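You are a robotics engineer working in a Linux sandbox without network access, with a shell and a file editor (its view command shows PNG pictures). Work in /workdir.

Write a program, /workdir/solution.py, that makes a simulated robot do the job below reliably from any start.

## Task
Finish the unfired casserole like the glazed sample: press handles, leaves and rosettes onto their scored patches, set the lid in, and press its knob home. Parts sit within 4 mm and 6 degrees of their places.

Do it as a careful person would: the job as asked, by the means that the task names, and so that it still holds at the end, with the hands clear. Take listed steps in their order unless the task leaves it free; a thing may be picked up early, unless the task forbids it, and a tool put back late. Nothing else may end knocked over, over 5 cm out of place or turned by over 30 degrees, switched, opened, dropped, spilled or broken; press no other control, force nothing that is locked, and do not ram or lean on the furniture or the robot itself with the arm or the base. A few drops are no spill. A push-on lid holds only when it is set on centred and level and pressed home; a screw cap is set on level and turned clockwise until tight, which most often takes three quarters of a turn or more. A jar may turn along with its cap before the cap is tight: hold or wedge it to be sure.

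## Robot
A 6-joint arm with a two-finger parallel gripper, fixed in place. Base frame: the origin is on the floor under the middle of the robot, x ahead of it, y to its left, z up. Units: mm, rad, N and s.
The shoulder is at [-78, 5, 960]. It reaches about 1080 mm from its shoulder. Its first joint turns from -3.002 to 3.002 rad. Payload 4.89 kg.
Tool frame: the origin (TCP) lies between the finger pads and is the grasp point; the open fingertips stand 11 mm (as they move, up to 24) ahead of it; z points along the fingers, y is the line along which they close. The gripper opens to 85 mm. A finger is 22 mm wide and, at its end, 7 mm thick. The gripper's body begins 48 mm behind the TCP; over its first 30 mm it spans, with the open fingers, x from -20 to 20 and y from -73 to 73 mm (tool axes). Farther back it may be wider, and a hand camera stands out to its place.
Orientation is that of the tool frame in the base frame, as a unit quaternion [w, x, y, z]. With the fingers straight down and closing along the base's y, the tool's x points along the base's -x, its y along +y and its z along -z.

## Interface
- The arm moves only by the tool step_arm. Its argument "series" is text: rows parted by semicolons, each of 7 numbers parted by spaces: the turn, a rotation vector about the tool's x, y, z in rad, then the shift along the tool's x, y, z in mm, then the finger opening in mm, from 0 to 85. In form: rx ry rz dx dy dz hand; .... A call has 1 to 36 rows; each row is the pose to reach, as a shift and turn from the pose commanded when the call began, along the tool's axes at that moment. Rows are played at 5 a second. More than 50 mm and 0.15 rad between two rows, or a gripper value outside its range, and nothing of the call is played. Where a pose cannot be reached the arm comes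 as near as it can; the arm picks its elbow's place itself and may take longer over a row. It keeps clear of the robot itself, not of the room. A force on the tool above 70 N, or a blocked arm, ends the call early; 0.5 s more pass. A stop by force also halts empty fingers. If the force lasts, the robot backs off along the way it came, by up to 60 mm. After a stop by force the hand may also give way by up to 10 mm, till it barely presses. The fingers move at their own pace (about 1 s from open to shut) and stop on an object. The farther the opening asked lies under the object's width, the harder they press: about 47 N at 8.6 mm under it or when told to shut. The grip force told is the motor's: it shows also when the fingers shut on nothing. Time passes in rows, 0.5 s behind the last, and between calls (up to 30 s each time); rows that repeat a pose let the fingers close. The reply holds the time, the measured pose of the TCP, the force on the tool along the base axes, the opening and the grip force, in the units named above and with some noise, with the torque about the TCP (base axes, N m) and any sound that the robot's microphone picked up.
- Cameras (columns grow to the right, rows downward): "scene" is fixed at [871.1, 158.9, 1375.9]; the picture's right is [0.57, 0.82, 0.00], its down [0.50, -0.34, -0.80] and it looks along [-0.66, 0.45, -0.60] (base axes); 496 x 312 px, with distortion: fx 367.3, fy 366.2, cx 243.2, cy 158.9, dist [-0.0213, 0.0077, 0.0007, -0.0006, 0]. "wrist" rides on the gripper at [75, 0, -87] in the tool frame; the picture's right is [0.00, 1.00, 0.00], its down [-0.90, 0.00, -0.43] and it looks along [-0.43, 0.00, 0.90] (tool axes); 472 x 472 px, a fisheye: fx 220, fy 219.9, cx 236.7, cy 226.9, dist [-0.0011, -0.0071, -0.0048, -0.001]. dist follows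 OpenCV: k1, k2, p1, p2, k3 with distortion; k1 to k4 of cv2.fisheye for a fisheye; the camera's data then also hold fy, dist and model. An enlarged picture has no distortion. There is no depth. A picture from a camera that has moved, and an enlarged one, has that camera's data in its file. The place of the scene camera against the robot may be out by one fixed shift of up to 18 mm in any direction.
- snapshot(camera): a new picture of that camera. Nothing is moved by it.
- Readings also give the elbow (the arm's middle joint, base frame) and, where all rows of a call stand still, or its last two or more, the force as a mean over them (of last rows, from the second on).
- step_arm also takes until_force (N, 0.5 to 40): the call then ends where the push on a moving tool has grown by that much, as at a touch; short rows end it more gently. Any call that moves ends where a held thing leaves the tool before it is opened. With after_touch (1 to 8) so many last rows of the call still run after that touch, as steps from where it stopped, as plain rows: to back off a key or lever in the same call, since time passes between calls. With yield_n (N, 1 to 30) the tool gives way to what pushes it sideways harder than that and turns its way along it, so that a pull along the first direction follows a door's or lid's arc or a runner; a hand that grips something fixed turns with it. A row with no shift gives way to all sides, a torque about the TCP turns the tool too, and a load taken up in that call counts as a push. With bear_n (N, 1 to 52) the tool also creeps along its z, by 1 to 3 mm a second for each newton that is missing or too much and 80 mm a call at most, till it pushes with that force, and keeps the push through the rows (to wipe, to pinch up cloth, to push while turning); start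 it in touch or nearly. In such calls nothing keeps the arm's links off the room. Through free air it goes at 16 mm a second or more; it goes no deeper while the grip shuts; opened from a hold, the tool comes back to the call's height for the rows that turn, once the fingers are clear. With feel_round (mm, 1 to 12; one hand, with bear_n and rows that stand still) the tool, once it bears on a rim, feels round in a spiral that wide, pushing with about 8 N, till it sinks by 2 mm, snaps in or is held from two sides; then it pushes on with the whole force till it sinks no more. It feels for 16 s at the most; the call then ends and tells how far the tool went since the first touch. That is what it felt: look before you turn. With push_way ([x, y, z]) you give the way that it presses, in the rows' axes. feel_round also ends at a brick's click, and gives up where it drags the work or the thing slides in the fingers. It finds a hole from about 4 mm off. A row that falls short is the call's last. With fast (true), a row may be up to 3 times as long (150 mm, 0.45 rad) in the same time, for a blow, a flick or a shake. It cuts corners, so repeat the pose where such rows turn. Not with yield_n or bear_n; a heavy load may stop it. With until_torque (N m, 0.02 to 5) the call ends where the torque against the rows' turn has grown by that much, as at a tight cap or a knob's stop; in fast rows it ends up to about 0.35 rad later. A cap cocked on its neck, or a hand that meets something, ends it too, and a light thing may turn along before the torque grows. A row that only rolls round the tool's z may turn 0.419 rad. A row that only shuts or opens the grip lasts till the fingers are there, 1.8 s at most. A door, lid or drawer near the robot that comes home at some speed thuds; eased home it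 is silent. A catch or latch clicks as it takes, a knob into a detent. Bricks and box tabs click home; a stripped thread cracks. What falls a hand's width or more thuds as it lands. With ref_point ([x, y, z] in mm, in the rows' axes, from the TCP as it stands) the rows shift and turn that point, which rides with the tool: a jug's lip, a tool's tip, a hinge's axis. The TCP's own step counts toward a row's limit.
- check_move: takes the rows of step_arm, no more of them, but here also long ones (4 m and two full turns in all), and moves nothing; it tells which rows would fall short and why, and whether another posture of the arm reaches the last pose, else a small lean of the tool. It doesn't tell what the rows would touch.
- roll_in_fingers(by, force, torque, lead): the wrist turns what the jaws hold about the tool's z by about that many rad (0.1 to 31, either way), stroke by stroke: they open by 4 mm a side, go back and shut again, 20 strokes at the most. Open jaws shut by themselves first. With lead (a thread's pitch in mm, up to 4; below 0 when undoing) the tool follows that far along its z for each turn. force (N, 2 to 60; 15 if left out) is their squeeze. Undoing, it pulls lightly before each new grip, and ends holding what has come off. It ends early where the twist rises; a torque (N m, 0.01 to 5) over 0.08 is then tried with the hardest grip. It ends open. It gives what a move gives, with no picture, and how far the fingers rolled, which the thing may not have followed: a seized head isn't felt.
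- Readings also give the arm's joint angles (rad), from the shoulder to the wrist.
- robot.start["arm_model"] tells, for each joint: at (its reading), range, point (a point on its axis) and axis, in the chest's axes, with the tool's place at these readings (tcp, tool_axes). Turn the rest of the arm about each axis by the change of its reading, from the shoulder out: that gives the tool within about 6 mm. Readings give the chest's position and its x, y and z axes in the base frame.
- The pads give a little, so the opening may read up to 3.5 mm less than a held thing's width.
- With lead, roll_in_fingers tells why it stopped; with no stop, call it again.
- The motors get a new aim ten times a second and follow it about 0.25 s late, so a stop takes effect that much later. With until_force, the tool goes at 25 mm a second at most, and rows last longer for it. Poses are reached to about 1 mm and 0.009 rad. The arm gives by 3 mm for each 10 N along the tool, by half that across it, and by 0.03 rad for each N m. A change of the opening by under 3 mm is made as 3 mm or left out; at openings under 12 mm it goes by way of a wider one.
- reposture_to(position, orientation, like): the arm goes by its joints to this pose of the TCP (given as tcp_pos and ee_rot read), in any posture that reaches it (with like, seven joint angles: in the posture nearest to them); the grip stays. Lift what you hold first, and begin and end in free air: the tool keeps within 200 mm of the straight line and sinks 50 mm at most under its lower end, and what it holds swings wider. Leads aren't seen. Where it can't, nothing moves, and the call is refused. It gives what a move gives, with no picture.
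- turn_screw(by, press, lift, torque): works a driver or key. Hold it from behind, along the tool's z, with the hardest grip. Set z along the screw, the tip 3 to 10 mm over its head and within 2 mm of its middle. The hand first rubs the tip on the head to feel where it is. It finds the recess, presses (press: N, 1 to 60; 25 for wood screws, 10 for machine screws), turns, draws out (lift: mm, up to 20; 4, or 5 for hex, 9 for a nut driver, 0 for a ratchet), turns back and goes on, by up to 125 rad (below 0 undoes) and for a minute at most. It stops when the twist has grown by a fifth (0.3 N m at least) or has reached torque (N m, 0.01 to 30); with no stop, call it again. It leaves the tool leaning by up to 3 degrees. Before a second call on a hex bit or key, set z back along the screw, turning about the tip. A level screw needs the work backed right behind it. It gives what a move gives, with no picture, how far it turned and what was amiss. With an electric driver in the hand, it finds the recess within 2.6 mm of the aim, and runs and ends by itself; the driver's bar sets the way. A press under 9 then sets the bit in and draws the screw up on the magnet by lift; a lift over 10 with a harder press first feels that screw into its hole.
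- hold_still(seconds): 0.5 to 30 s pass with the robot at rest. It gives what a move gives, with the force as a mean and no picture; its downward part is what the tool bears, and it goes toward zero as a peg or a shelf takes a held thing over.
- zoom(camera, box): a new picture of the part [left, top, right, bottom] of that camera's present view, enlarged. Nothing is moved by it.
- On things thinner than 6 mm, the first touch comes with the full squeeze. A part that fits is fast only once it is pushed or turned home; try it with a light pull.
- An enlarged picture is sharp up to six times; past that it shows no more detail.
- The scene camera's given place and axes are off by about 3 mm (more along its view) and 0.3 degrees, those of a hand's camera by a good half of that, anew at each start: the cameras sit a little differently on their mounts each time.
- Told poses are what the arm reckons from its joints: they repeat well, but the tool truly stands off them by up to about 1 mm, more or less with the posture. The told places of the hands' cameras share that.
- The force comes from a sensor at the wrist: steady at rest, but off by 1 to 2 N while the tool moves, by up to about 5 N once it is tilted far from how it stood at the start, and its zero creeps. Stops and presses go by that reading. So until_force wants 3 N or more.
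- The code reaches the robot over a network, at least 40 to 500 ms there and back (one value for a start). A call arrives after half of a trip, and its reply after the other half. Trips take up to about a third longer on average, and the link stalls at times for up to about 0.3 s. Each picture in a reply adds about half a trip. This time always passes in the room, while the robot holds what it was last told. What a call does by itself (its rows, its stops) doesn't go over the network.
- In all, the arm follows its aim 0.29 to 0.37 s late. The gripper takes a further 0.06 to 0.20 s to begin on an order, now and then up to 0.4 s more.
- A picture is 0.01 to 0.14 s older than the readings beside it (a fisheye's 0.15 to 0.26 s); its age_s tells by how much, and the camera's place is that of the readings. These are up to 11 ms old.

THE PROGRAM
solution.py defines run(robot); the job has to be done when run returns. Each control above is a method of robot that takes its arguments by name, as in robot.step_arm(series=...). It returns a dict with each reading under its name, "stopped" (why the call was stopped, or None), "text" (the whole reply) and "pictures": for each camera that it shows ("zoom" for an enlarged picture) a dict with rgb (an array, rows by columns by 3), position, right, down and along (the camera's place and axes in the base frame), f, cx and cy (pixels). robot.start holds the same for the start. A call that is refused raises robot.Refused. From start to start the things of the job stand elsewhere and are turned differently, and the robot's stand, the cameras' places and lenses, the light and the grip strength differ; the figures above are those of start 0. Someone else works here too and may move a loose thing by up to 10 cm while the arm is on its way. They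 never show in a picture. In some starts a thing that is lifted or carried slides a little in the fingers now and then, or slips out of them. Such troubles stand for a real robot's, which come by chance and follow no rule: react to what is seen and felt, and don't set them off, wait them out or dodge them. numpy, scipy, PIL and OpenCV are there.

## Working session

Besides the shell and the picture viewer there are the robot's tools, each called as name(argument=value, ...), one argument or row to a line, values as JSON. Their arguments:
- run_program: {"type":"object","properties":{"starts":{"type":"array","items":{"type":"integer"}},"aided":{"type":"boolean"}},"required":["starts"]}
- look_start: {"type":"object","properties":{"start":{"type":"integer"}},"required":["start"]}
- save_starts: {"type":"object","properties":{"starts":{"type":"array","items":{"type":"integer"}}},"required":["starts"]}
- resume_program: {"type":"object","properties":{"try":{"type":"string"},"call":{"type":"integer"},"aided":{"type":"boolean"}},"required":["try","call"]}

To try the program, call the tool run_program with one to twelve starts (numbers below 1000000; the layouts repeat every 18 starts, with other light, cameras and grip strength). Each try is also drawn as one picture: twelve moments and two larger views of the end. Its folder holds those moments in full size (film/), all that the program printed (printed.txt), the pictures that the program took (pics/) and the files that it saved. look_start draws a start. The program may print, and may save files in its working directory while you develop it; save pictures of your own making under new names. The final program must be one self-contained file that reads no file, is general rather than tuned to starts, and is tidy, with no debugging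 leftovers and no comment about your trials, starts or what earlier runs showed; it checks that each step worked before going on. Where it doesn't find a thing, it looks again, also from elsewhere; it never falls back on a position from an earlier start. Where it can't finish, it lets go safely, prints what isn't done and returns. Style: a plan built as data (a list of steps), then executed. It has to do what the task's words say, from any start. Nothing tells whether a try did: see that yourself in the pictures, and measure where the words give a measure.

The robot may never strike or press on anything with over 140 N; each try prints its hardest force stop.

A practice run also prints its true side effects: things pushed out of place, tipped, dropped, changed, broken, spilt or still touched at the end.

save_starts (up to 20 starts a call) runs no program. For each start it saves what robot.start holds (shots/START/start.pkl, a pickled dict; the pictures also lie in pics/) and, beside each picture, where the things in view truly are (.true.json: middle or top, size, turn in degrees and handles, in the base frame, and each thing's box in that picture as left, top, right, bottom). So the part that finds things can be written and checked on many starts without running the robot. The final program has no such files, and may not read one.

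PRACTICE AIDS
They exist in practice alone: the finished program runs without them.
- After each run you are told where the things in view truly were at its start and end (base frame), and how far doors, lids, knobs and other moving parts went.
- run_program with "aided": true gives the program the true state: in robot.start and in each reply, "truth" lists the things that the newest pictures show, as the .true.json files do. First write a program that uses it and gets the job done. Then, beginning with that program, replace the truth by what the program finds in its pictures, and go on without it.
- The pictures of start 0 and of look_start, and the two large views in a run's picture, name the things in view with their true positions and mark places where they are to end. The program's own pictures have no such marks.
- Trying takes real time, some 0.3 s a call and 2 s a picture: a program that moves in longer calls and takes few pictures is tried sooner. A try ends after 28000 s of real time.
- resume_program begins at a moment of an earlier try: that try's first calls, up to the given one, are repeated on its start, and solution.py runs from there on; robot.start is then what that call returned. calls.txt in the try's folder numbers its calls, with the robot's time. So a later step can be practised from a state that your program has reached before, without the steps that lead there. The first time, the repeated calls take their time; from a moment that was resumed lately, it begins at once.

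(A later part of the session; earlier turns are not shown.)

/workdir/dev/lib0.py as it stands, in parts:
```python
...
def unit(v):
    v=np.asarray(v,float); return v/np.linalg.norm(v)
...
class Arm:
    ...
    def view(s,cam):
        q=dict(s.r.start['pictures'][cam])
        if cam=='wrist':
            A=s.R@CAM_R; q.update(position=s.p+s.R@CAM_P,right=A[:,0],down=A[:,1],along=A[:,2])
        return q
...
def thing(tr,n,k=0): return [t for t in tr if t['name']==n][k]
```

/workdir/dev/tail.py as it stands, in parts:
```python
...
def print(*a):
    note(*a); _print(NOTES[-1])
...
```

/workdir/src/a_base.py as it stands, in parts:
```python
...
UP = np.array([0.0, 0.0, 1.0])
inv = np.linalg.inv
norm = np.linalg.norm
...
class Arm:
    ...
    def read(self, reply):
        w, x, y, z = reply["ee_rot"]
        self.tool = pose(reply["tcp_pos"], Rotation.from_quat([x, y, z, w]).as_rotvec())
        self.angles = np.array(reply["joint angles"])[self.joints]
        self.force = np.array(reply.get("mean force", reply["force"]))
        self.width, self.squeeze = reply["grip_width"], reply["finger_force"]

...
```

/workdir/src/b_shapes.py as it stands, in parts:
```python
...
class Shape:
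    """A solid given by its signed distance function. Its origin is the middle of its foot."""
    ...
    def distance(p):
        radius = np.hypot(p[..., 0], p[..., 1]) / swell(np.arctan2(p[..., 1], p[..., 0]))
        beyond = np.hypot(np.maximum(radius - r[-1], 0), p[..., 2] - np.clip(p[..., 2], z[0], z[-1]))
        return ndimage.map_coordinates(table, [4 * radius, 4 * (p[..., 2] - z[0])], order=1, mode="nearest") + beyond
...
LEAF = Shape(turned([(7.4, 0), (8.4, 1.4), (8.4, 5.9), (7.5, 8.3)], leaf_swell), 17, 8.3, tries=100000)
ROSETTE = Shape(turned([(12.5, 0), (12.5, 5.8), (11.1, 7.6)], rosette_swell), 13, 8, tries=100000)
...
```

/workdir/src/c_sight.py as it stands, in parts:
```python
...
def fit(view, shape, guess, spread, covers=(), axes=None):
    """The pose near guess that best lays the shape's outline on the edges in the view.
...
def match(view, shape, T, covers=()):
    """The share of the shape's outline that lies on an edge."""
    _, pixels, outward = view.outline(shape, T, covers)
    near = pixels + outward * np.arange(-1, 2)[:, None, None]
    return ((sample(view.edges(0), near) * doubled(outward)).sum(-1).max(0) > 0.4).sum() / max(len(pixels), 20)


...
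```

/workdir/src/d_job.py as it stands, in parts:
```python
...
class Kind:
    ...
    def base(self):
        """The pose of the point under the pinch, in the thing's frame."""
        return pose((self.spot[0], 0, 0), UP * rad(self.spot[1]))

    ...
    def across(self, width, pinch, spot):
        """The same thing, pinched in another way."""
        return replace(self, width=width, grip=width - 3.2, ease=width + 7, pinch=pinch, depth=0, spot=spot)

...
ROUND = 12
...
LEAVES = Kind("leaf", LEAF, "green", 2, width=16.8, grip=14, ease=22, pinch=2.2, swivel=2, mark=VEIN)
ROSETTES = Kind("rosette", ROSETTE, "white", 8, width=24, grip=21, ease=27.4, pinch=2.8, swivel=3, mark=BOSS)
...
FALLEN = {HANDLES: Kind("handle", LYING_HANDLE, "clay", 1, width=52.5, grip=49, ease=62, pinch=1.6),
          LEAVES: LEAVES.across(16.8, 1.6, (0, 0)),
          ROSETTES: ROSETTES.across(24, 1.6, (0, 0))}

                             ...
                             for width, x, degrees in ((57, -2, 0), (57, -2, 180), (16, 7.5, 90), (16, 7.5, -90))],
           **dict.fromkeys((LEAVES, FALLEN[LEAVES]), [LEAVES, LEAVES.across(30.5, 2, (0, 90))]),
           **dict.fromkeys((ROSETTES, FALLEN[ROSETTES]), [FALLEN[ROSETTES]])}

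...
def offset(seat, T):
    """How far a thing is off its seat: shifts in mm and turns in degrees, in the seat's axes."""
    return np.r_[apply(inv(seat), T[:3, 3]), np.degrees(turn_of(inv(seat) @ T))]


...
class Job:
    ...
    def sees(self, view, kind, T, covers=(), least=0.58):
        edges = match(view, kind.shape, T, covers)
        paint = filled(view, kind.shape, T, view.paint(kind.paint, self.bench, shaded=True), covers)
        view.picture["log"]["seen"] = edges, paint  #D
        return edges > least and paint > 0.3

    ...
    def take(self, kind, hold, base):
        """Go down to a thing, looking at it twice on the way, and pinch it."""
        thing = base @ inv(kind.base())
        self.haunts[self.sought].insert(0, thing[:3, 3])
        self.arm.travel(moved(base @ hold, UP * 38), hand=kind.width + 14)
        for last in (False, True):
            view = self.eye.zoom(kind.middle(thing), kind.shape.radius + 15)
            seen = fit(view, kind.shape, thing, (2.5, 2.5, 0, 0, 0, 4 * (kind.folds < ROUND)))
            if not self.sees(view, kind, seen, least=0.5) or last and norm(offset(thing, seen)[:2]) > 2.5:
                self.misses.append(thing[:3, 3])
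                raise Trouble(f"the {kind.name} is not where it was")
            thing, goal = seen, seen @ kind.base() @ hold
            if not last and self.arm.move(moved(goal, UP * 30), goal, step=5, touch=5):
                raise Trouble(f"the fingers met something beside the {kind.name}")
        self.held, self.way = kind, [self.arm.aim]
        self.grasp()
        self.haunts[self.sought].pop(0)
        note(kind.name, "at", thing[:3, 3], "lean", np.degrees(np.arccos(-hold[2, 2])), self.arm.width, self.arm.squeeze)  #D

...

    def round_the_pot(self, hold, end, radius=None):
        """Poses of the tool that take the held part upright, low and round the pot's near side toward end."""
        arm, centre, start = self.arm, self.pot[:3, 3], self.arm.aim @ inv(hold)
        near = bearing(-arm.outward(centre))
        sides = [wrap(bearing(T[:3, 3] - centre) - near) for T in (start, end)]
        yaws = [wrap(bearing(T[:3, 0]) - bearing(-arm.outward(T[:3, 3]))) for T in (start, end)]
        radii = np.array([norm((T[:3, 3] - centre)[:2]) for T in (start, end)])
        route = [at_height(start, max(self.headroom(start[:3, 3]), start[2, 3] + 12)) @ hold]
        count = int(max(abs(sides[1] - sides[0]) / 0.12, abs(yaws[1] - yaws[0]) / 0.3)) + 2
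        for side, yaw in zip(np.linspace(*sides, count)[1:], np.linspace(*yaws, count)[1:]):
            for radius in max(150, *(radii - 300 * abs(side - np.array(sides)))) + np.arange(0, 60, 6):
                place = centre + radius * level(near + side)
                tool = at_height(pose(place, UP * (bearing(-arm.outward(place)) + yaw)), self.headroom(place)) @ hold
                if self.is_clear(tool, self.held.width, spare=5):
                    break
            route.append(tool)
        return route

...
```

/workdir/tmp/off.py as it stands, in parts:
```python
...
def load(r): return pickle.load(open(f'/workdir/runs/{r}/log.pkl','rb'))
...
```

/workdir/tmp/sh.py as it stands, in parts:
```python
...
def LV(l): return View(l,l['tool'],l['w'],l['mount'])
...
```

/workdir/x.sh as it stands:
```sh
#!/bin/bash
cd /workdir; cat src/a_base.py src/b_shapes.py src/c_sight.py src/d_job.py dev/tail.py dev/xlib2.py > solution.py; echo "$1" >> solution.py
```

```bash
cd /workdir; cat src/b_shapes.py src/c_sight.py; cat tmp/sh.py; ls runs/058_start3
```

```text
# ---------------------------------------------------------------- shapes


class Shape:
    """A solid given by its signed distance function. Its origin is the middle of its foot."""

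    def __init__(self, distance, radius, height, shell=1.5, tries=300000):
        self.distance, self.radius, self.height = distance, radius, height
        low, high = np.array([-radius, -radius, 0]) - shell, np.array([radius, radius, height]) + shell
        cloud = np.random.default_rng(0).uniform(low, high, (tries, 3))
        cloud = cloud[abs(distance(cloud) - 0.6 * shell) < 0.4 * shell]
        for _ in range(2):
            slope = np.stack([distance(cloud + d) - distance(cloud - d) for d in 0.1 * np.eye(3)], -1) / 0.2
            self.normals = unit(slope + 1e-9)
            self.points = cloud - self.normals * (distance(cloud) / (norm(slope, axis=1) + 1e-9))[:, None]
            cloud = self.points + self.normals * shell / 2

    def hides(self, points, eye):
        """Which points lie behind the solid, seen from eye."""
        rays = unit(eye - points)
        middle = ((UP * self.height / 2 - points) * rays).sum(1, keepdims=True)
        first = np.maximum(middle - self.radius, 0)
        steps = first + np.linspace(0.1, 1, 24) ** 1.5 * np.maximum(middle + self.radius - first, 0)
        return self.distance(points[:, None] + rays[:, None] * steps[..., None]).min(1) < -0.3

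    def grazed(self, eye):
        """Points where the line of sight grazes the solid, the truest first, and their outward directions."""
        slant = abs(np.einsum("ij,ij->i", self.normals, unit(self.points - eye)))
        chosen = np.flatnonzero(slant < 0.1)
        chosen = chosen[np.argsort(slant[chosen])]
        return self.points[chosen], self.normals[chosen]

    def outline(self, eye, spacing):
        """The grazed points that can be seen from eye, thinned out to this spacing."""
        points, normals = self.grazed(eye)
        cells = np.floor(unit(points - eye) * norm(eye) / spacing) @ (1, 1e4, 1e8)
        chosen = np.unique(cells, return_index=True)[1]
        chosen = chosen[~self.hides(points[chosen], eye)]
        return points[chosen], normals[chosen]


def turned(profile, swell=lambda angle: 1):
    """Distance function of a profile (radius, height) swept round z; swell scales the radius by the bearing."""
    corners = np.array(profile, float)
    corners = np.vstack([corners, corners[::-1] * (-1, 1)])
    r, z = np.arange(0, corners[:, 0].max() + 8, 0.25), np.arange(-8, corners[:, 1].max() + 8, 0.25)
    grid = np.stack(np.meshgrid(r, z, indexing="ij"), -1)
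    table, inside = np.full(grid.shape[:2], np.inf), np.zeros(grid.shape[:2], bool)
    for a, b in zip(corners, np.roll(corners, 1, 0)):
        share = np.clip((grid - a) @ (b - a) / ((b - a) @ (b - a)), 0, 1)
        table = np.minimum(table, norm(grid - a - share[..., None] * (b - a), axis=-1))
        if a[1] != b[1]:
            crossing = a[0] + (z - a[1]) * (b[0] - a[0]) / (b[1] - a[1])
            inside ^= ((a[1] > z) != (b[1] > z)) & (r[:, None] < crossing)
    table[inside] *= -1

    def distance(p):
        radius = np.hypot(p[..., 0], p[..., 1]) / swell(np.arctan2(p[..., 1], p[..., 0]))
        beyond = np.hypot(np.maximum(radius - r[-1], 0), p[..., 2] - np.clip(p[..., 2], z[0], z[-1]))
        return ndimage.map_coordinates(table, [4 * radius, 4 * (p[..., 2] - z[0])], order=1, mode="nearest") + beyond
    return distance


HANDLE_FOOT = turned([(8.1, 0), (8, 1.5), (5.8, 9.5)])


def handle_distance(p):
    x, y, z = abs(p[..., 0]), p[..., 1], p[..., 2] - 3.5
    arch = np.sqrt((np.hypot(x, np.maximum(z, 0)) - 21.2) ** 2 + y ** 2 + np.minimum(z, 0) ** 2) - 5.8
    return np.minimum(np.maximum(arch, -p[..., 2]), HANDLE_FOOT(np.stack([x - 21.2, y, p[..., 2]], -1)))


def lying_handle_distance(p):
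    return handle_distance(apply(inv(frame((-15, 0, 8.1), (1, 0, -0.093), (0, 1, 0))), p))


def leaf_swell(angle):
    across = 10.2 * abs(np.sin(angle))
    return (np.hypot(across, 15.55) - across) / 8.4


def rosette_swell(angle):
    return 0.92 + 0.08 * np.cos(8 * angle)


def slab_distance(p):
    beyond = abs(p - UP * 12.5) - (83, 118, 10.5)
    return norm(np.maximum(beyond, 0), axis=-1) + np.minimum(beyond.max(-1), 0) - 2


SEAT = frame((87.3, 0, 93.3), (np.sin(rad(46)), 0, np.cos(rad(46))), (0, 1, 0))
PATCHES = {90: (33.4, 12), -90: (33.4, 12), 54: (17.6, 9.8), -54: (17.6, 9.8), 18: (13.5, 13.5), -18: (13.5, 13.5)}


def seat_on(pot, degrees):
    """The pose of a scored patch: z stands out of the pot's shoulder, x runs round the pot."""
    return pot @ pose(turn=UP * rad(degrees)) @ SEAT


class Pot(Shape):
    """The casserole on its bat. Its x axis points between the two round patches."""

    def __init__(self):
        profile = [(108, 0), (110.2, 2.3), (110.2, 8.2), (68, 8.2), (80, 21), (87.4, 31), (94.3, 43), (99.4, 57),
                   (100.3, 65), (99.3, 76), (97.5, 80), (86.3, 92.3), (76, 102), (72, 112), (74, 117.6), (77.1, 118.9),
                   (78.4, 122), (77.1, 125.1), (74, 126.4), (71, 126.2), (69.2, 124), (68.7, 115.5), (59.8, 115),
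                   (60, 110), (90, 75), (92, 55), (62, 15)]
        super().__init__(turned(profile), 110, 126, shell=3, tries=1200000)
        ring = level(np.linspace(0, 2 * np.pi, 120, endpoint=False))
        self.patches = [(seat_on(np.eye(4), degrees), ring * (a, b, 0) - 0.9 * UP, unit(ring * (b, a, 0)))
                        for degrees, (a, b) in PATCHES.items()]

    def grazed(self, eye):
        curves = [(apply(seat, points), normals @ seat[:3, :3].T) for seat, points, normals in self.patches
                  if unit(eye - seat[:3, 3]) @ seat[:3, 2] > 0.3]
        return tuple(map(np.vstack, zip(*curves, super().grazed(eye))))


HANDLE = Shape(handle_distance, 30, 31, tries=600000)
LYING_HANDLE = Shape(lying_handle_distance, 33, 16.2, tries=500000)
LEAF = Shape(turned([(7.4, 0), (8.4, 1.4), (8.4, 5.9), (7.5, 8.3)], leaf_swell), 17, 8.3, tries=100000)
ROSETTE = Shape(turned([(12.5, 0), (12.5, 5.8), (11.1, 7.6)], rosette_swell), 13, 8, tries=100000)
LID = Shape(turned([(66.5, 0), (66.5, 5.2), (50, 13), (30, 20), (8, 23), (8, 33), (6.5, 35)]), 67, 35, shell=2.5, tries=600000)
KNOB = Shape(turned([(13, 0), (10.8, 2.9), (8.8, 9), (11.8, 12.7), (19.2, 17), (18.9, 23.2), (17.3, 25.6), (8, 28)]), 20, 28, tries=150000)
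SLAB = Shape(slab_distance, 150, 25, shell=3)
POT = Pot()
POT_HULL = Shape(turned([(110, 0), (110, 8), (99, 76), (78, 125)]), 110, 126, shell=4, tries=100000)
VEIN = np.linspace((-10, 0, 8.3), (10, 0, 8.3), 40)
BOSS = 4.2 * level(np.linspace(0, 2 * np.pi, 40)) + 7.6 * UP


def fingertips(opening):
    """How far the fingertips stand ahead of the TCP."""
    return np.interp(opening, (0, 25, 40, 60, 85), (24.3, 24.2, 23, 19.5, 11))


def hand_outline(opening):
    """Points round the gripper and its camera in the tool's frame, with a little to spare."""
    backs = np.arange(0, 200, 8)
    half_x = np.interp(backs, (0, 40, 70, 105, 115), (11, 15, 23, 23, 44))
    half_y = np.interp(backs, (0, 44, 100, 125), (opening / 2 + 7, opening / 2 + 33, 70, 44))
    signs = [(x, y) for x in (-1, 0, 1) for y in (-1, 0, 1)]
    body = [np.column_stack([x * half_x, y * half_y, fingertips(opening) - backs]) for x, y in signs]
    return np.vstack([*body, *((81 + 20 * x, 20 * y, z) for x, y in signs for z in (-120, -80))])


# ---------------------------------------------------------------- sight


def sample(image, pixels):
    """Image values at an array (..., 2) of pixel places; zero outside."""
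    count = pixels.size // 2
    places = np.zeros((count // 1024 + 1, 1024, 2), np.float32)
    places.reshape(-1, 2)[:count] = pixels.reshape(-1, 2)
    values = cv2.remap(image, places, None, cv2.INTER_LINEAR).reshape(-1, *image.shape[2:])
    return values[:count].reshape(*pixels.shape[:-1], *image.shape[2:])


def blur(image, sigma):
    return cv2.GaussianBlur(image, (0, 0), sigma) if sigma else image


class View:
    """A picture of the hand camera, with the camera's pose and the hand's state."""

    def __init__(self, picture, tool, opening, mount):
        self.picture, self.tool, self.opening = picture, tool, opening
        self.camera = pose(picture["position"] + tool[:3, :3] @ mount)
        self.camera[:3, :3] = np.column_stack([picture["right"], picture["down"], picture["along"]])
        self.eye = self.camera[:3, 3]
        red, green, blue = np.log(np.moveaxis(picture["rgb"].astype(np.float32), -1, 0) + 12)
        self.colour = np.dstack([green, red - green, green - blue])
        self.fields = {}

    def project(self, points):
        p, c = self.picture, (points - self.eye) @ self.camera[:3, :3]
        side = np.hypot(c[..., 0], c[..., 1]) + 1e-9
        if p.get("model") == "fisheye":
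            angle = np.arctan2(side, c[..., 2])
            scale = angle * np.polyval([*p["dist"][::-1], 1], angle ** 2) / side
        else:
            scale = 1 / np.maximum(c[..., 2], 1e-3)
        return c[..., :2] * scale[..., None] * (p["f"], p.get("fy", p["f"])) + (p["cx"], p["cy"])

    def shows(self, points):
        """Which points are in the picture and not behind the gripper."""
        pixels, (rows, columns) = self.project(points), self.colour.shape[:2]
        inside = ((pixels > 4) & (pixels < (columns - 5, rows - 5))).all(-1)
        inside &= unit(points - self.eye) @ self.camera[:3, 2] > 0.45
        eye, ends = apply(inv(self.tool), self.eye), apply(inv(self.tool), points)
        for x in np.linspace(-12, 12, 5):
            share = (eye[0] - x) / np.maximum(eye[0] - ends[..., 0], 1e-3)
            side = abs(eye[1] + share * (ends[..., 1] - eye[1])) - self.opening / 2
            back = fingertips(self.opening) + 1 - (eye[2] + share * (ends[..., 2] - eye[2]))
            inside &= (share > 1) | (back < 0) | ((back < 55) & ((side < -1) | (side > 10 + 0.7 * back)))
        return inside

    def edges(self, sigma):
        """The field of edges, evened in strength, as the cosine and sine of twice their direction."""
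        if not self.fields:
            colour = blur(self.colour * np.float32((1, 2, 1.5)), 1.0)
            dy, dx = np.gradient(colour, axis=(0, 1))
            xx, yy, xy = (dx * dx).sum(-1), (dy * dy).sum(-1), (dx * dy).sum(-1)
            self.fields[0] = np.dstack([xx - yy, 2 * xy]) / (2 * blur(xx + yy, 3) + 0.012 ** 2)[..., None]
        if sigma not in self.fields:
            self.fields[sigma] = blur(self.fields[0], sigma)
        return self.fields[sigma]

    def paint(self, name, bench, shaded=False):
        """How well each pixel has the colour of this name, from 0 to 1, given the colour of the bench."""
        light, red, yellow = np.moveaxis(self.colour - np.float32(bench), -1, 0)
        grey = ramp(yellow, 0.25, 0.12) * ramp(abs(red), 0.22, 0.12)
        return {"clay": ramp(yellow, 0.08, 0.28) * ramp(red, -0.06, 0.03) * ramp(red, 0.42, 0.3),
                "green": ramp(red, -0.06, -0.22),
                "white": grey if shaded else grey * ramp(light, -0.45, 0.3),
                "slate": grey * ramp(light, -0.25, -0.55) * ramp(light, -1.8, -1.3)}[name]

    def grain(self, place):
        """The size of a pixel at a place, in mm."""
        return norm(place - self.eye) / self.picture["f"]

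    def outline(self, shape, T, covers=()):
        """The outline of a shape at pose T as seen here: points (shape's frame), pixels, outward directions."""
        eye = apply(inv(T), self.eye)
        points, normals = shape.outline(eye, 5 * self.grain(T[:3, 3]))
        seen = self.shows(apply(T, points))
        for other, place in covers:
            seen &= ~other.hides(apply(inv(place) @ T, points), apply(inv(place), self.eye))
        points, normals = points[seen], normals[seen]
        pixels = self.project(apply(T, points))
        along = self.project(apply(T, points + 0.1 * np.cross(normals, unit(points - eye)))) - pixels
        outward = self.project(apply(T, points + 0.1 * normals)) - pixels
        across = unit(along[:, ::-1] * (1, -1) + 1e-12)
        return points, pixels, across * np.sign((across * outward).sum(1))[:, None]


def ramp(values, low, high):
    return np.clip((values - low) / (high - low), 0, 1)


def disc(centre, radius, step):
    """A level grid of places round centre."""
    marks = np.arange(-radius, radius + step / 2, step)
    grid = np.stack(np.meshgrid(marks, marks, [0]), -1).reshape(-1, 3)
    return centre + grid[norm(grid, axis=1) <= radius]


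def search(view, shape, paint, stances, places):
    """Scores and poses (a stance at a place) where the paint fills the shape's outline and ends there, best first."""
    middles = places + apply(stances[0], UP * shape.height / 2)
    reach = int(shape.radius / view.grain(places.mean(0))) | 1
    places = places[view.shows(middles) & (sample(cv2.blur(paint, (reach, reach)), view.project(middles)) > 0.12)]
    tiles = np.floor(5 * unit(places - view.eye)) @ (1, 1e2, 1e4)
    scores = np.zeros((len(stances), len(places)))
    for tile in np.unique(tiles):
        here = places[tiles == tile]
        margin = max(1.5, shape.radius / 20, 1.3 * view.grain(here[0]))
        for row, stance in zip(scores, stances):
            points, normals = shape.outline(apply(inv(stance), view.eye - here.mean(0)), shape.radius / 5)
            inner, outer = (sample(paint, view.project(here[:, None] + apply(stance, points + normals * side)))
                            for side in (-margin, margin))
            row[tiles == tile] = (inner - outer).mean(1)
    best, scores, found = scores.argmax(0), scores.max(0), []
    while scores.max(initial=0) > 0.2 and len(found) < 5:
        i = scores.argmax()
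        found.append((scores[i], moved(stances[best[i]], places[i])))
        scores[norm(places - places[i], axis=1) < max(13, shape.radius / 3)] = 0
    return found


def bench_colour(view, centre):
    """The commonest colour among the lighter and greyer places round centre."""
    places = disc(centre, 330, 8)
    colours = sample(view.colour, view.project(places[view.shows(places)]))
    colours = colours[colours[:, 0] > np.percentile(colours[:, 0], 35)]
    tint = colours[:, 1] + colours[:, 2]
    colour = np.median(colours[tint < np.percentile(tint, 25) + 0.12], 0)
    for _ in range(3):
        colour = np.median(colours[norm((colours - colour) * (1, 3, 2), axis=1) < 0.25], 0)
    return colour


def doubled(directions):
    x, y = directions.T
    return np.float32(np.column_stack([x * x - y * y, 2 * x * y]))


def fit(view, shape, guess, spread, covers=(), axes=None):
    """The pose near guess that best lays the shape's outline on the edges in the view.

    spread tells how far the guess may be out, along (mm) and about (degrees) the axes, which default to its own.
    """
    rng, scale = np.random.default_rng(0), np.r_[spread[:3], rad(spread[3:])]
    axes, freedoms = guess if axes is None else axes, np.diag(scale)[scale > 0]

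    def placed(change):
        return axes @ pose(*np.split(change @ freedoms, 2)) @ inv(axes) @ guess

    best, scatter, count = np.zeros(len(freedoms)), np.eye(len(freedoms)), 2000
    for sigma in (5, 2.5, 1.2, 0):
        points, pixels, outward = view.outline(shape, placed(best), covers)
        if len(points) < 10:
            break
        start = best
        slopes = [(view.project(apply(placed(best + d), points)) - pixels).ravel() * 100 for d in 0.01 * np.eye(len(best))]
        for _ in range(3):
            changes = np.vstack([best, rng.multivariate_normal(best, scatter, count)])
            shifted = pixels + ((changes - start) @ slopes).reshape(len(changes), -1, 2)
            scores = np.einsum("kij,ij->k", sample(view.edges(sigma), shifted), doubled(outward))
            elite = changes[np.argsort(0.01 * scores.max() * (changes ** 2).sum(1) - scores)[:20]]
            best, count = elite[0], 300
            scatter = 0.25 * scatter + (elite - best).T @ (elite - best) / len(elite)
    return placed(best)


def match(view, shape, T, covers=()):
    """The share of the shape's outline that lies on an edge."""
    _, pixels, outward = view.outline(shape, T, covers)
    near = pixels + outward * np.arange(-1, 2)[:, None, None]
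    return ((sample(view.edges(0), near) * doubled(outward)).sum(-1).max(0) > 0.4).sum() / max(len(pixels), 20)


def filled(view, shape, T, paint, covers=()):
    """How well the paint fills the shape's outline."""
    _, pixels, outward = view.outline(shape, T, covers)
    return sample(paint, pixels - outward * 2.5 / view.grain(T[:3, 3])).sum() / max(len(pixels), 20)


def marked(view, T, line):
    """How clearly a line drawn on the thing at pose T is seen."""
    pixels = view.project(apply(T, line))
    along, shifts = unit(np.gradient(pixels, axis=0)), disc(np.zeros(3), 1.2, 0.2)[:, None, :2] / view.grain(T[:3, 3])
    return -(sample(view.edges(1.2), pixels + shifts) * doubled(along)).sum(-1).mean(1).min()


def fit_in_gap(view, shape, guess, covers):
    """The pose, shifted level from guess, at which the shape stands out best from the dark gap round it."""
    points, _, outward = view.outline(shape, guess, covers)
    shifts, step = disc(np.zeros(3), 4, 0.2), outward * 0.6 / view.grain(guess[:3, 3])
    pixels, light = view.project(apply(guess, points) + shifts[:, None]), blur(view.colour[..., 0], 1)
    return moved(guess, shifts[(sample(light, pixels - step) - sample(light, pixels + step)).sum(1).argmax()])


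def facing(view, pot):
    """The pot, turned so that its scored patches lie on those in the view."""
    rings = np.array([apply(seat, ring) for seat, ring, _ in POT.patches])

    def misfit(T):
        pixels = view.project(apply(T, rings))
        along = unit(np.roll(pixels, 1, 1) - np.roll(pixels, -1, 1)).reshape(-1, 2)
        return (sample(view.edges(1.2), pixels.reshape(-1, 2)) * doubled(along)).sum()
    return min((pot @ pose(turn=UP * angle) for angle in rad(np.arange(360))), key=misfit)


class Eye:
    """Takes pictures with the hand camera. mount is how far the camera truly sits from its told place."""

    def __init__(self, robot, arm):
        self.robot, self.arm, self.mount = robot, arm, np.zeros(3)
        self.first = self.view(robot.start["pictures"]["wrist"])

    def view(self, picture):
        LOG.append(dict(picture, tool=self.arm.tool, w=self.arm.width, mount=self.mount, fits=[], tag=tag()))  #D
        picture["log"] = LOG[-1]  #D
        return View(picture, self.arm.tool, self.arm.width, self.mount)

    def whole(self):
        return self.view(self.robot.snapshot(camera="wrist")["pictures"]["wrist"])

    def zoom(self, place, radius):
        """An enlarged picture of what lies within radius of a place."""
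        first = self.first
        place = apply(first.tool @ inv(self.arm.tool), place)
        half = np.clip(np.arctan(radius / norm(place - first.eye)) * first.picture["f"], 40, 200)
        middle = np.clip(first.project(place), half, np.array(first.colour.shape[1::-1]) - half)
        box = np.r_[middle - half, middle + half].astype(int).tolist()
        return self.view(self.robot.zoom(camera="wrist", box=box)["pictures"]["zoom"])

    def stand(self, place, distance, side=UP, x=None):
        """A pose of the tool from which a place is seen from this side, or from as near to it as the arm reaches."""
        outward, offset = self.arm.outward(place), apply(inv(self.first.tool), self.first.eye)
        for lean in np.arange(0, 1, 0.15):
            back = unit(side - lean * outward)
            T = frame(place + back * distance, -back, -outward if x is None else x) @ pose(-offset)
            if self.arm.reaches(T):
                return T
        raise Trouble("a place to look from is out of reach")
# sh.py RUN idx-list ncols size [raw]
import sys,pickle
exec(open('/workdir/tmp/off.py').read().split('def tpot')[0])
def sheet(ims,n,sz=None,name='m'):
    ims=[cv2.resize(i,(sz,sz),interpolation=cv2.INTER_AREA) if sz else i for i in ims]
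    while len(ims)%n: ims.append(np.zeros_like(ims[0]))
    cv2.imwrite(f'/workdir/tmp/{name}.png',np.vstack([np.hstack(ims[r:r+n]) for r in range(0,len(ims),n)]))
def LV(l): return View(l,l['tool'],l['w'],l['mount'])
def render(l,i,sz,raw=False):
    v=LV(l); k=sz/l['rgb'].shape[1]; im=cv2.resize(np.ascontiguousarray(l['rgb'][...,::-1]),(sz,sz),interpolation=cv2.INTER_AREA if k<1 else cv2.INTER_CUBIC)
    if not raw:
        for (s,T,g,cov),col in zip(l['fits'][-2:],[(255,255,0),(255,0,255)]):
            for p in v.outline(globals()[s],T,[(globals()[a],b) for a,b in cov])[1]: cv2.circle(im,tuple(np.int32(((p+.5)*k-.5)*16)),8,col,-1,cv2.LINE_AA,4)
    cv2.putText(im,f"{i} {l['tag'].split()[0]} "+' '.join(f'{x:.2f}' for x in l.get('seen',())),(4,14),0,0.5,(255,255,255),1,cv2.LINE_AA); return im
if __name__=='__main__' and len(sys.argv)>3:
    ims=[]
    for spec in sys.argv[1].split('+'):
        r,idx=spec.split(':'); L=load(r)
        for part in idx.split(','):
            a,*b=part.split('-'); ims+=[render(L[i],i,int(sys.argv[3]),len(sys.argv)>4) for i in range(int(a),min(len(L),int((b or [a])[0])+1))]
    sheet(ims,int(sys.argv[2]))
calls.txt
film.png
log.pkl
notes.txt
printed.txt
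solution.py
```

```bash
cd /workdir; python tmp/sh.py 058_start3:13-18,26,27,36 3 400 2>&1 | tail -3; head -30 tmp/off.py
```

```text
import sys,pickle,time,glob,re
exec(''.join(open('/workdir/src/'+f).read() for f in ('a_base.py','b_shapes.py','c_sight.py')))
np.set_printoptions(precision=1,suppress=True,linewidth=200)
RUNS=['039_start1','040_start0','040_start5','040_start10','040_start14','040_start16']
def load(r): return pickle.load(open(f'/workdir/runs/{r}/log.pkl','rb'))
def V(l,m=np.zeros(3)):
    v=View(l,l['tool'],l['w'],m); v.l=l; return v
def draw(v,items,txt='',k=1):
    im=np.ascontiguousarray(v.picture['rgb'][...,::-1]); im=cv2.resize(im,None,fx=k,fy=k,interpolation=cv2.INTER_CUBIC)
    for (s,T,*c),col in zip(items,[(255,255,0),(255,0,255),(0,0,255),(0,255,0)]*3):
        for p in v.outline(s,T,*c)[1]: cv2.circle(im,tuple(np.int32(((p+.5)*k-.5)*16)),8,col,-1,cv2.LINE_AA,4)
    cv2.putText(im,txt,(4,14),0,0.5,(255,255,255),1,cv2.LINE_AA); return im
def sheet(ims,n,sz=None,name='m'):
    ims=[cv2.resize(i,(sz,sz),interpolation=cv2.INTER_AREA) if sz else i for i in ims]
    while len(ims)%n: ims.append(np.zeros_like(ims[0]))
    cv2.imwrite(f'/workdir/tmp/{name}.png',np.vstack([np.hstack(ims[r:r+n]) for r in range(0,len(ims),n)]))
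def tpot(l):
    t=[t for t in l['truth'] if t['name']=='unfired casserole']
    return pose((*t[0]['centre'][:2],740),UP*rad(t[0]['yaw']+270)) if t else l['pot']
def tpart(l,name):
    v=V(l); c=[t for t in l['truth'] if t['name']==name and t['centre'][2]<800]
    t=min(c,key=lambda t:norm(v.project(np.array(t['centre']))-236)); return pose((*t['centre'][:2],round(t['foot_top_z'][0]/5)*5),UP*rad(t['yaw']))
def diff(A,B): D=inv(A)@B; return np.r_[D[:3,3],np.degrees(turn_of(D))]
NAMES={'loop handle':HANDLE,'clay leaf':LEAF,'clay rosette':ROSETTE,'knobless lid':LID,'clay knob':KNOB}
MOUNTS=dict(zip(RUNS,pickle.load(open('/workdir/tmp/mounts.pkl','rb'))))
def VM(l,r):
    M=MOUNTS[r]; v=V(l,M[:3]); R=l['tool'][:3,:3]; v.camera[:3,:3]=R@pose(turn=rad(M[3:]))[:3,:3]@R.T@v.camera[:3,:3]; return v
def vote(acc,v,shape,T,to2d,R=3,covers=()):
    P,px,out=v.outline(shape,T,covers); eye=apply(inv(T),v.eye)
    allp,alln=shape.outline(eye); from scipy.spatial import cKDTree; N=alln[cKDTree(allp).query(P)[1]]
```

View /workdir/tmp/m.png

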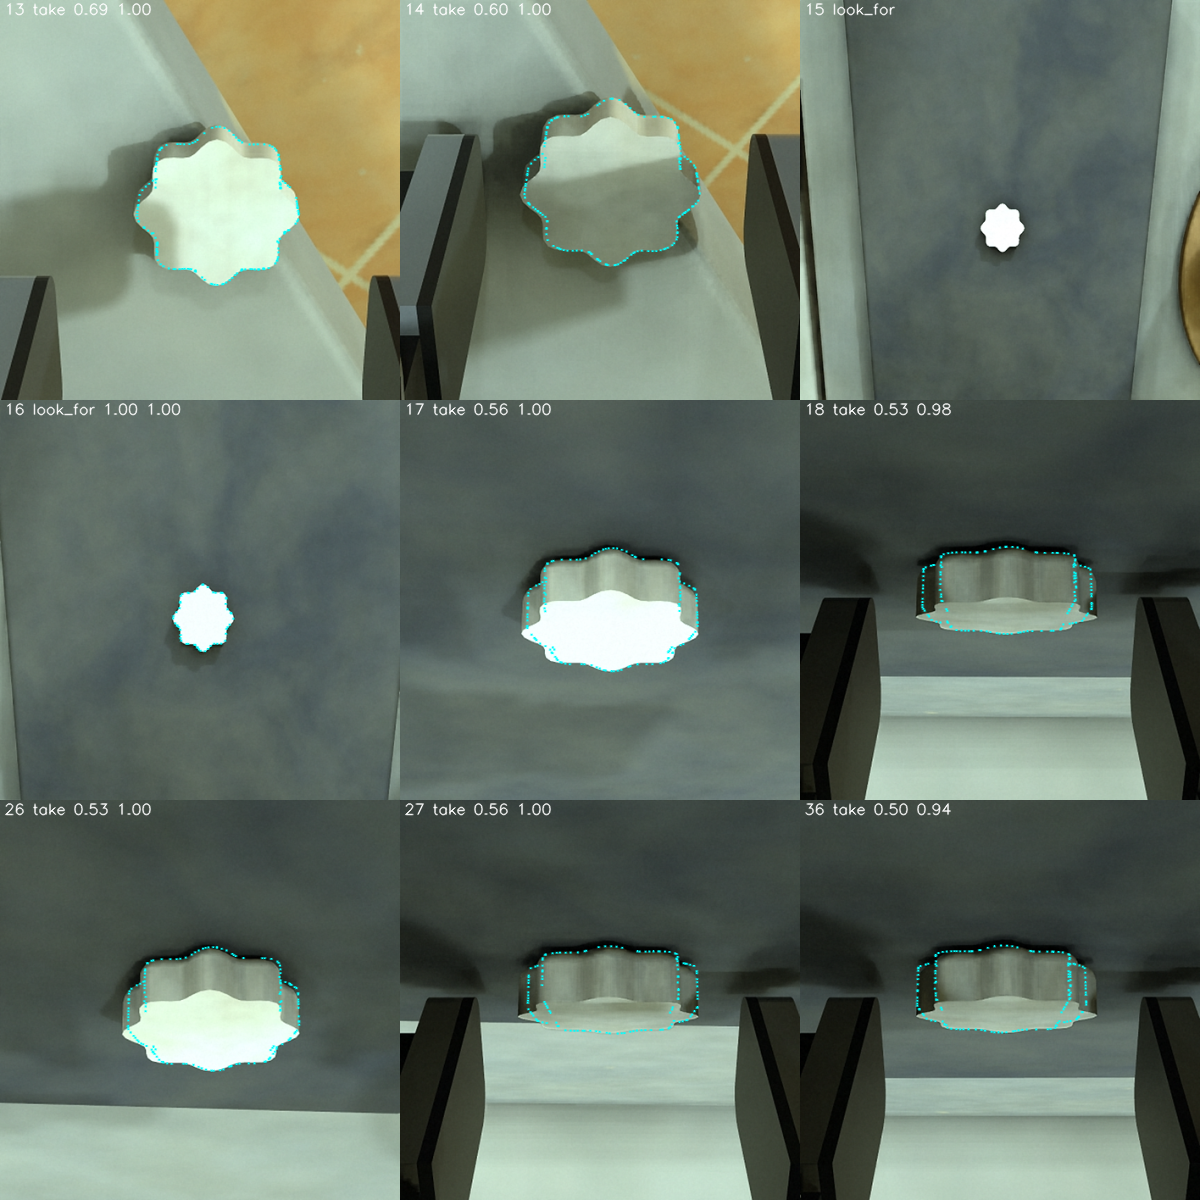

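```bash
cd /workdir; python - <<'E'
import re
p='src/b_shapes.py'; s=open(p).read()
s=s.replace('''        return points[chosen], normals[chosen]


def turned(''','''        return points[chosen], normals[chosen]

    def upturned(self):
        return Shape(lambda p: self.distance(p * (1, 1, -1) + UP * self.height), self.radius, self.height, tries=100000)


def turned(''')
open(p,'w').write(s)
p='src/d_job.py'; s=open(p).read()
s=s.replace('''          LEAVES: LEAVES.across(16.8, 1.6, (0, 0)),
          ROSETTES: ROSETTES.across(24, 1.6, (0, 0))}''','''          LEAVES: replace(LEAVES, shape=LEAF.upturned(), pinch=1.6, ease=24),
          ROSETTES: replace(ROSETTES, shape=ROSETTE.upturned(), pinch=1.6, ease=31)}''')
s=s.replace('''           **dict.fromkeys((LEAVES, FALLEN[LEAVES]), [LEAVES, LEAVES.across(30.5, 2, (0, 90))]),
           **dict.fromkeys((ROSETTES, FALLEN[ROSETTES]), [FALLEN[ROSETTES]])}''','''           **{form: [form, form.across(30.5, 2, (0, 90))] for form in (LEAVES, FALLEN[LEAVES])},
           **{form: [form.across(24, 2, (0, 0))] for form in (ROSETTES, FALLEN[ROSETTES])}}''')
s=s.replace('''            seen = fit(view, kind.shape, thing, (2.5, 2.5, 0, 0, 0, 4 * (kind.folds < ROUND)))
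            if not self.sees(view, kind, seen, least=0.5) or last and norm(offset(thing, seen)[:2]) > 2.5:''','''            steep = unit(view.eye - thing[:3, 3])[2] > 0.4
            spread = (2.5 if steep else 0.3, 2.5, 0, 0, 0, 4 * (kind.folds < ROUND))
            seen = fit(view, kind.shape, thing, spread, axes=thing @ kind.base())
            shifted = last and norm(offset(thing, seen)[:2]) > 2.5
            if shifted or not self.sees(view, kind, seen, least=0.5 if steep else 0.2):''')
s=s.replace("def round_the_pot(self, hold, end, radius=None):","def round_the_pot(self, hold, end):")
open(p,'w').write(s)
E
cat > tmp/t1.py <<'E'
exec(open('/workdir/tmp/sh.py').read().split("if __name__")[0])
L=load('058_start3'); U=ROSETTE.upturned()
for i in (13,14,17,18,26,27,35,36):
    l=L[i]; v=LV(l); s,T,g,c=l['fits'][-1]
    st=unit(v.eye-g[:3,3])[2]
    F=fit(v,U,g,(2.5 if st>.4 else .3,2.5,0,0,0,4))
    print(i,round(st,2),(inv(g)@T)[:2,3],(inv(g)@F)[:2,3],round(match(v,U,F),2))
E
python tmp/t1.py
./x.sh 'def body(j):
    j.placed=PLAN[:5]; print(j.finish(PLAN[5],3))'
```

```text
13 0.9 [-2.7 -1. ] [-1.4 -0.8] 0.92
14 0.83 [-0.2 -0.1] [1.3 0.2] 0.91
17 0.5 [-3.6 -0.6] [-1.1 -0.2] 0.83
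18 0.26 [-3.7  0.2] [-0.3  0.7] 0.71
26 0.5 [-3.3 -0.2] [-1.   0.1] 0.79
27 0.26 [-2.9 -0.5] [-0.2 -0.1] 0.73
35 0.49 [-4.  -0.3] [-1.4 -0.1] 0.86
36 0.26 [-3.7  0.8] [-0.4  0.6] 0.73
```

resume_program(
  try="047_start3",
  call=157,
)

```text
start 3: the program ran to its end; ended at 459 s after 29 calls; force stops 0; side effects: none; picture: runs/059_start3/film.png
truly, at the start (base frame, mm): loop handle middle [491.0, 531.0, 780.0], turned 47.0 degrees; loop handle middle [549.0, 476.0, 780.0], turned 47.0 degrees; clay leaf middle [436.0, 473.0, 769.0], turned -43.0 degrees; clay leaf middle [494.0, 418.0, 769.0], turned -43.0 degrees; clay rosette middle [381.0, 414.0, 769.0], turned -43.0 degrees; clay rosette middle [439.0, 360.0, 769.0], turned -43.0 degrees; knobless lid middle [178.0, 781.0, 757.0], turned 127.0 degrees; clay knob middle [242.0, 463.0, 754.0], turned 2.0 degrees; slate slab middle [465.0, 445.0, 752.0], turned -43.0 degrees; red tape gun middle [633.0, 271.0, 769.0], turned 55.0 degrees; unfired casserole middle [315.0, 605.0, 803.0], turned -45.0 degrees
truly, at the end (base frame, mm): loop handle middle [383.0, 538.0, 843.0], turned 45.0 degrees; loop handle middle [244.0, 676.0, 844.0], turned 45.0 degrees; clay leaf middle [225.0, 621.0, 836.0], turned -99.0 degrees; clay rosette middle [117.0, 511.0, 744.0], turned -165.0 degrees; clay rosette middle [274.0, 527.0, 836.0], turned 63.0 degrees; knobless lid middle [178.0, 781.0, 757.0], turned 127.0 degrees; clay knob middle [242.0, 463.0, 754.0], turned 2.0 degrees; unfired casserole middle [314.0, 607.0, 803.0], turned -45.0 degrees; white witness cone middle [-38.0, 768.0, 774.0], turned -45.0 degrees; pink witness cone middle [-13.0, 794.0, 774.0], turned -45.0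 degrees; dark cone rack middle [-14.0, 792.0, 748.0], turned 45.0 degrees; yellow witness cone middle [13.0, 819.0, 774.0], turned -45.0 degrees; slate slab middle [465.0, 445.0, 752.0], turned -43.0 degrees
truly, parts that move: brown carton left top flap turns from 90 (shut) to 0 (open) degrees: 0 at the start, 0 to 0 on the way, 0 at the end; brown carton left wall turns from 90 (shut) to 0 (open) degrees: 2 at the start, 2 to 2 on the way, 2 at the end; brown carton front top flap turns from 90 (shut) to 0 (open) degrees: 0 at the start, 0 to 0 on the way, 0 at the end; brown carton left bottom flap turns from 90 (shut) to 0 (open) degrees: 0 at the start, 0 to 0 on the way, 0 at the end
284, in body
    j.placed=PLAN[:5]; print(j.finish(PLAN[5],3))
                             ~~~~~~~~^^^^^^^^^^^
  File "solution.py", line 1174, in finish
    step.action(self, step)
    ~~~~~~~~~~~^^^^^^^^^^^^
  File "solution.py", line 1078, in press_on
    hold, seat = self.pick(step)
                 ~~~~~~~~~^^^^^^
  File "solution.py", line 894, in pick
    self.set_right(kind, form, thing)
    ~~~~~~~~~~~~~~^^^^^^^^^^^^^^^^^^^
  File "solution.py", line 982, in set_right
    self.take(pinch, hold, start)
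    ~~~~~~~~~^^^^^^^^^^^^^^^^^^^^
  File "solution.py", line 870, in take
    seen = fit(view, kind.shape, thing, spread, axes=thing @ kind.base())
  File "solution.py", line 1247, in fit
    view.picture['log']['fits'].append((SHAPES[id(shape)], T, guess, [(SHAPES[id(s)], P) for s, P in covers]))
                                        ~~~~~~^^^^^^^^^^^
KeyError: 139718636488784
 #14 c27
```

```bash
cd /workdir; python - <<'E'
p='src/b_shapes.py'; s=open(p).read()
s=s.replace('''LID = Shape(''','''UPTURNED_LEAF, UPTURNED_ROSETTE = LEAF.upturned(), ROSETTE.upturned()
LID = Shape(''',1)
open(p,'w').write(s)
p='src/d_job.py'; s=open(p).read()
s=s.replace("LEAF.upturned()","UPTURNED_LEAF").replace("ROSETTE.upturned()","UPTURNED_ROSETTE").replace("least=0.5 if steep else 0.2","least=0.5 if steep else 0.35")
open(p,'w').write(s)
E
./x.sh 'def body(j):
    j.placed=PLAN[:5]; print(j.finish(PLAN[5],3))'
```

```text
(no output)
```

resume_program(
  try="047_start3",
  call=157,
)

```text
start 3: the program ran to its end; ended at 680 s after 126 calls; force stops 0; side effects: none; picture: runs/060_start3/film.png
truly, at the start (base frame, mm): loop handle middle [491.0, 531.0, 780.0], turned 47.0 degrees; loop handle middle [549.0, 476.0, 780.0], turned 47.0 degrees; clay leaf middle [436.0, 473.0, 769.0], turned -43.0 degrees; clay leaf middle [494.0, 418.0, 769.0], turned -43.0 degrees; clay rosette middle [381.0, 414.0, 769.0], turned -43.0 degrees; clay rosette middle [439.0, 360.0, 769.0], turned -43.0 degrees; knobless lid middle [178.0, 781.0, 757.0], turned 127.0 degrees; clay knob middle [242.0, 463.0, 754.0], turned 2.0 degrees; slate slab middle [465.0, 445.0, 752.0], turned -43.0 degrees; red tape gun middle [633.0, 271.0, 769.0], turned 55.0 degrees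; unfired casserole middle [315.0, 605.0, 803.0], turned -45.0 degrees
truly, at the end (base frame, mm): loop handle middle [383.0, 538.0, 843.0], turned 45.0 degrees; loop handle middle [244.0, 676.0, 844.0], turned 45.0 degrees; clay leaf middle [327.0, 519.0, 837.0], turned -172.0 degrees; clay leaf middle [225.0, 621.0, 836.0], turned -99.0 degrees; clay rosette middle [478.0, 467.0, 777.0], turned -42.0 degrees; clay rosette middle [274.0, 527.0, 836.0], turned 63.0 degrees; knobless lid middle [178.0, 781.0, 757.0], turned 127.0 degrees; clay knob middle [242.0, 463.0, 754.0], turned 2.0 degrees; glazed sample middle [456.0, 916.0, 929.0], turned -45.0 degrees; slate slab middle [465.0, 445.0, 752.0], turned -43.0 degrees; unfired casserole middle [314.0, 607.0, 803.0], turned -45.0 degrees; sample plinth middle [456.0, 916.0, 795.0], turned -45.0 degrees
press on the second rosette: no loose rosette was found #33 c75
press on the second rosette: no loose rosette was found #49 c99
press on the second rosette: no loose rosette was found #65 c123
0.00 #65 c124
```

```bash
cd /workdir; cat runs/060_start3/notes.txt; python tmp/sh.py 060_start3:17-22 3 400 2>&1 | tail -3; grep -n "" runs/060_start3/calls.txt | sed -n 198,212p | cut -c1-330
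```

```text
survey 0.83,0.24,0.57,0.39 #1 c2
   lid 178.1,779.0 526.1,932.0 #1 c2
   knob 241.1,461.0 10.1,809.0 #1 c2
pot 314.1,608.0 117.2 mount -0.3,-0.9,-0.4 0.78,0.69,0.72 #5 c12
   found rosette 117.8,510.0,740.0 14.3 1.00 0.02 #10 c21
rosette at 116.7,511.3,740.0 lean 0.00 24.0 17.4 #13 c28
   found rosette 466.2,443.9,765.0 3.0 1.00 0.00 #15 c37
rosette at 467.2,445.9,765.0 lean 46.0 24.0 19.2 #17 c43
press on the second rosette: no loose rosette was found #33 c75
press on the second rosette: no loose rosette was found #49 c99
press on the second rosette: no loose rosette was found #65 c123
0.00 #65 c124
198:198 498.8 s step_arm
199:199 499.1 s zoom
200:200 502.1 s step_arm
201:201 502.4 s zoom
202:202 505.2 s step_arm
203:203 513.5 s step_arm
204:204 516.8 s step_arm
205:205 518.4 s step_arm
206:206 524.0 s step_arm
207:207 525.7 s step_arm
208:208 527.9 s step_arm
209:209 529.9 s step_arm
210:210 538.2 s step_arm
211:211 546.5 s step_arm
212:212 551.9 s step_arm
```

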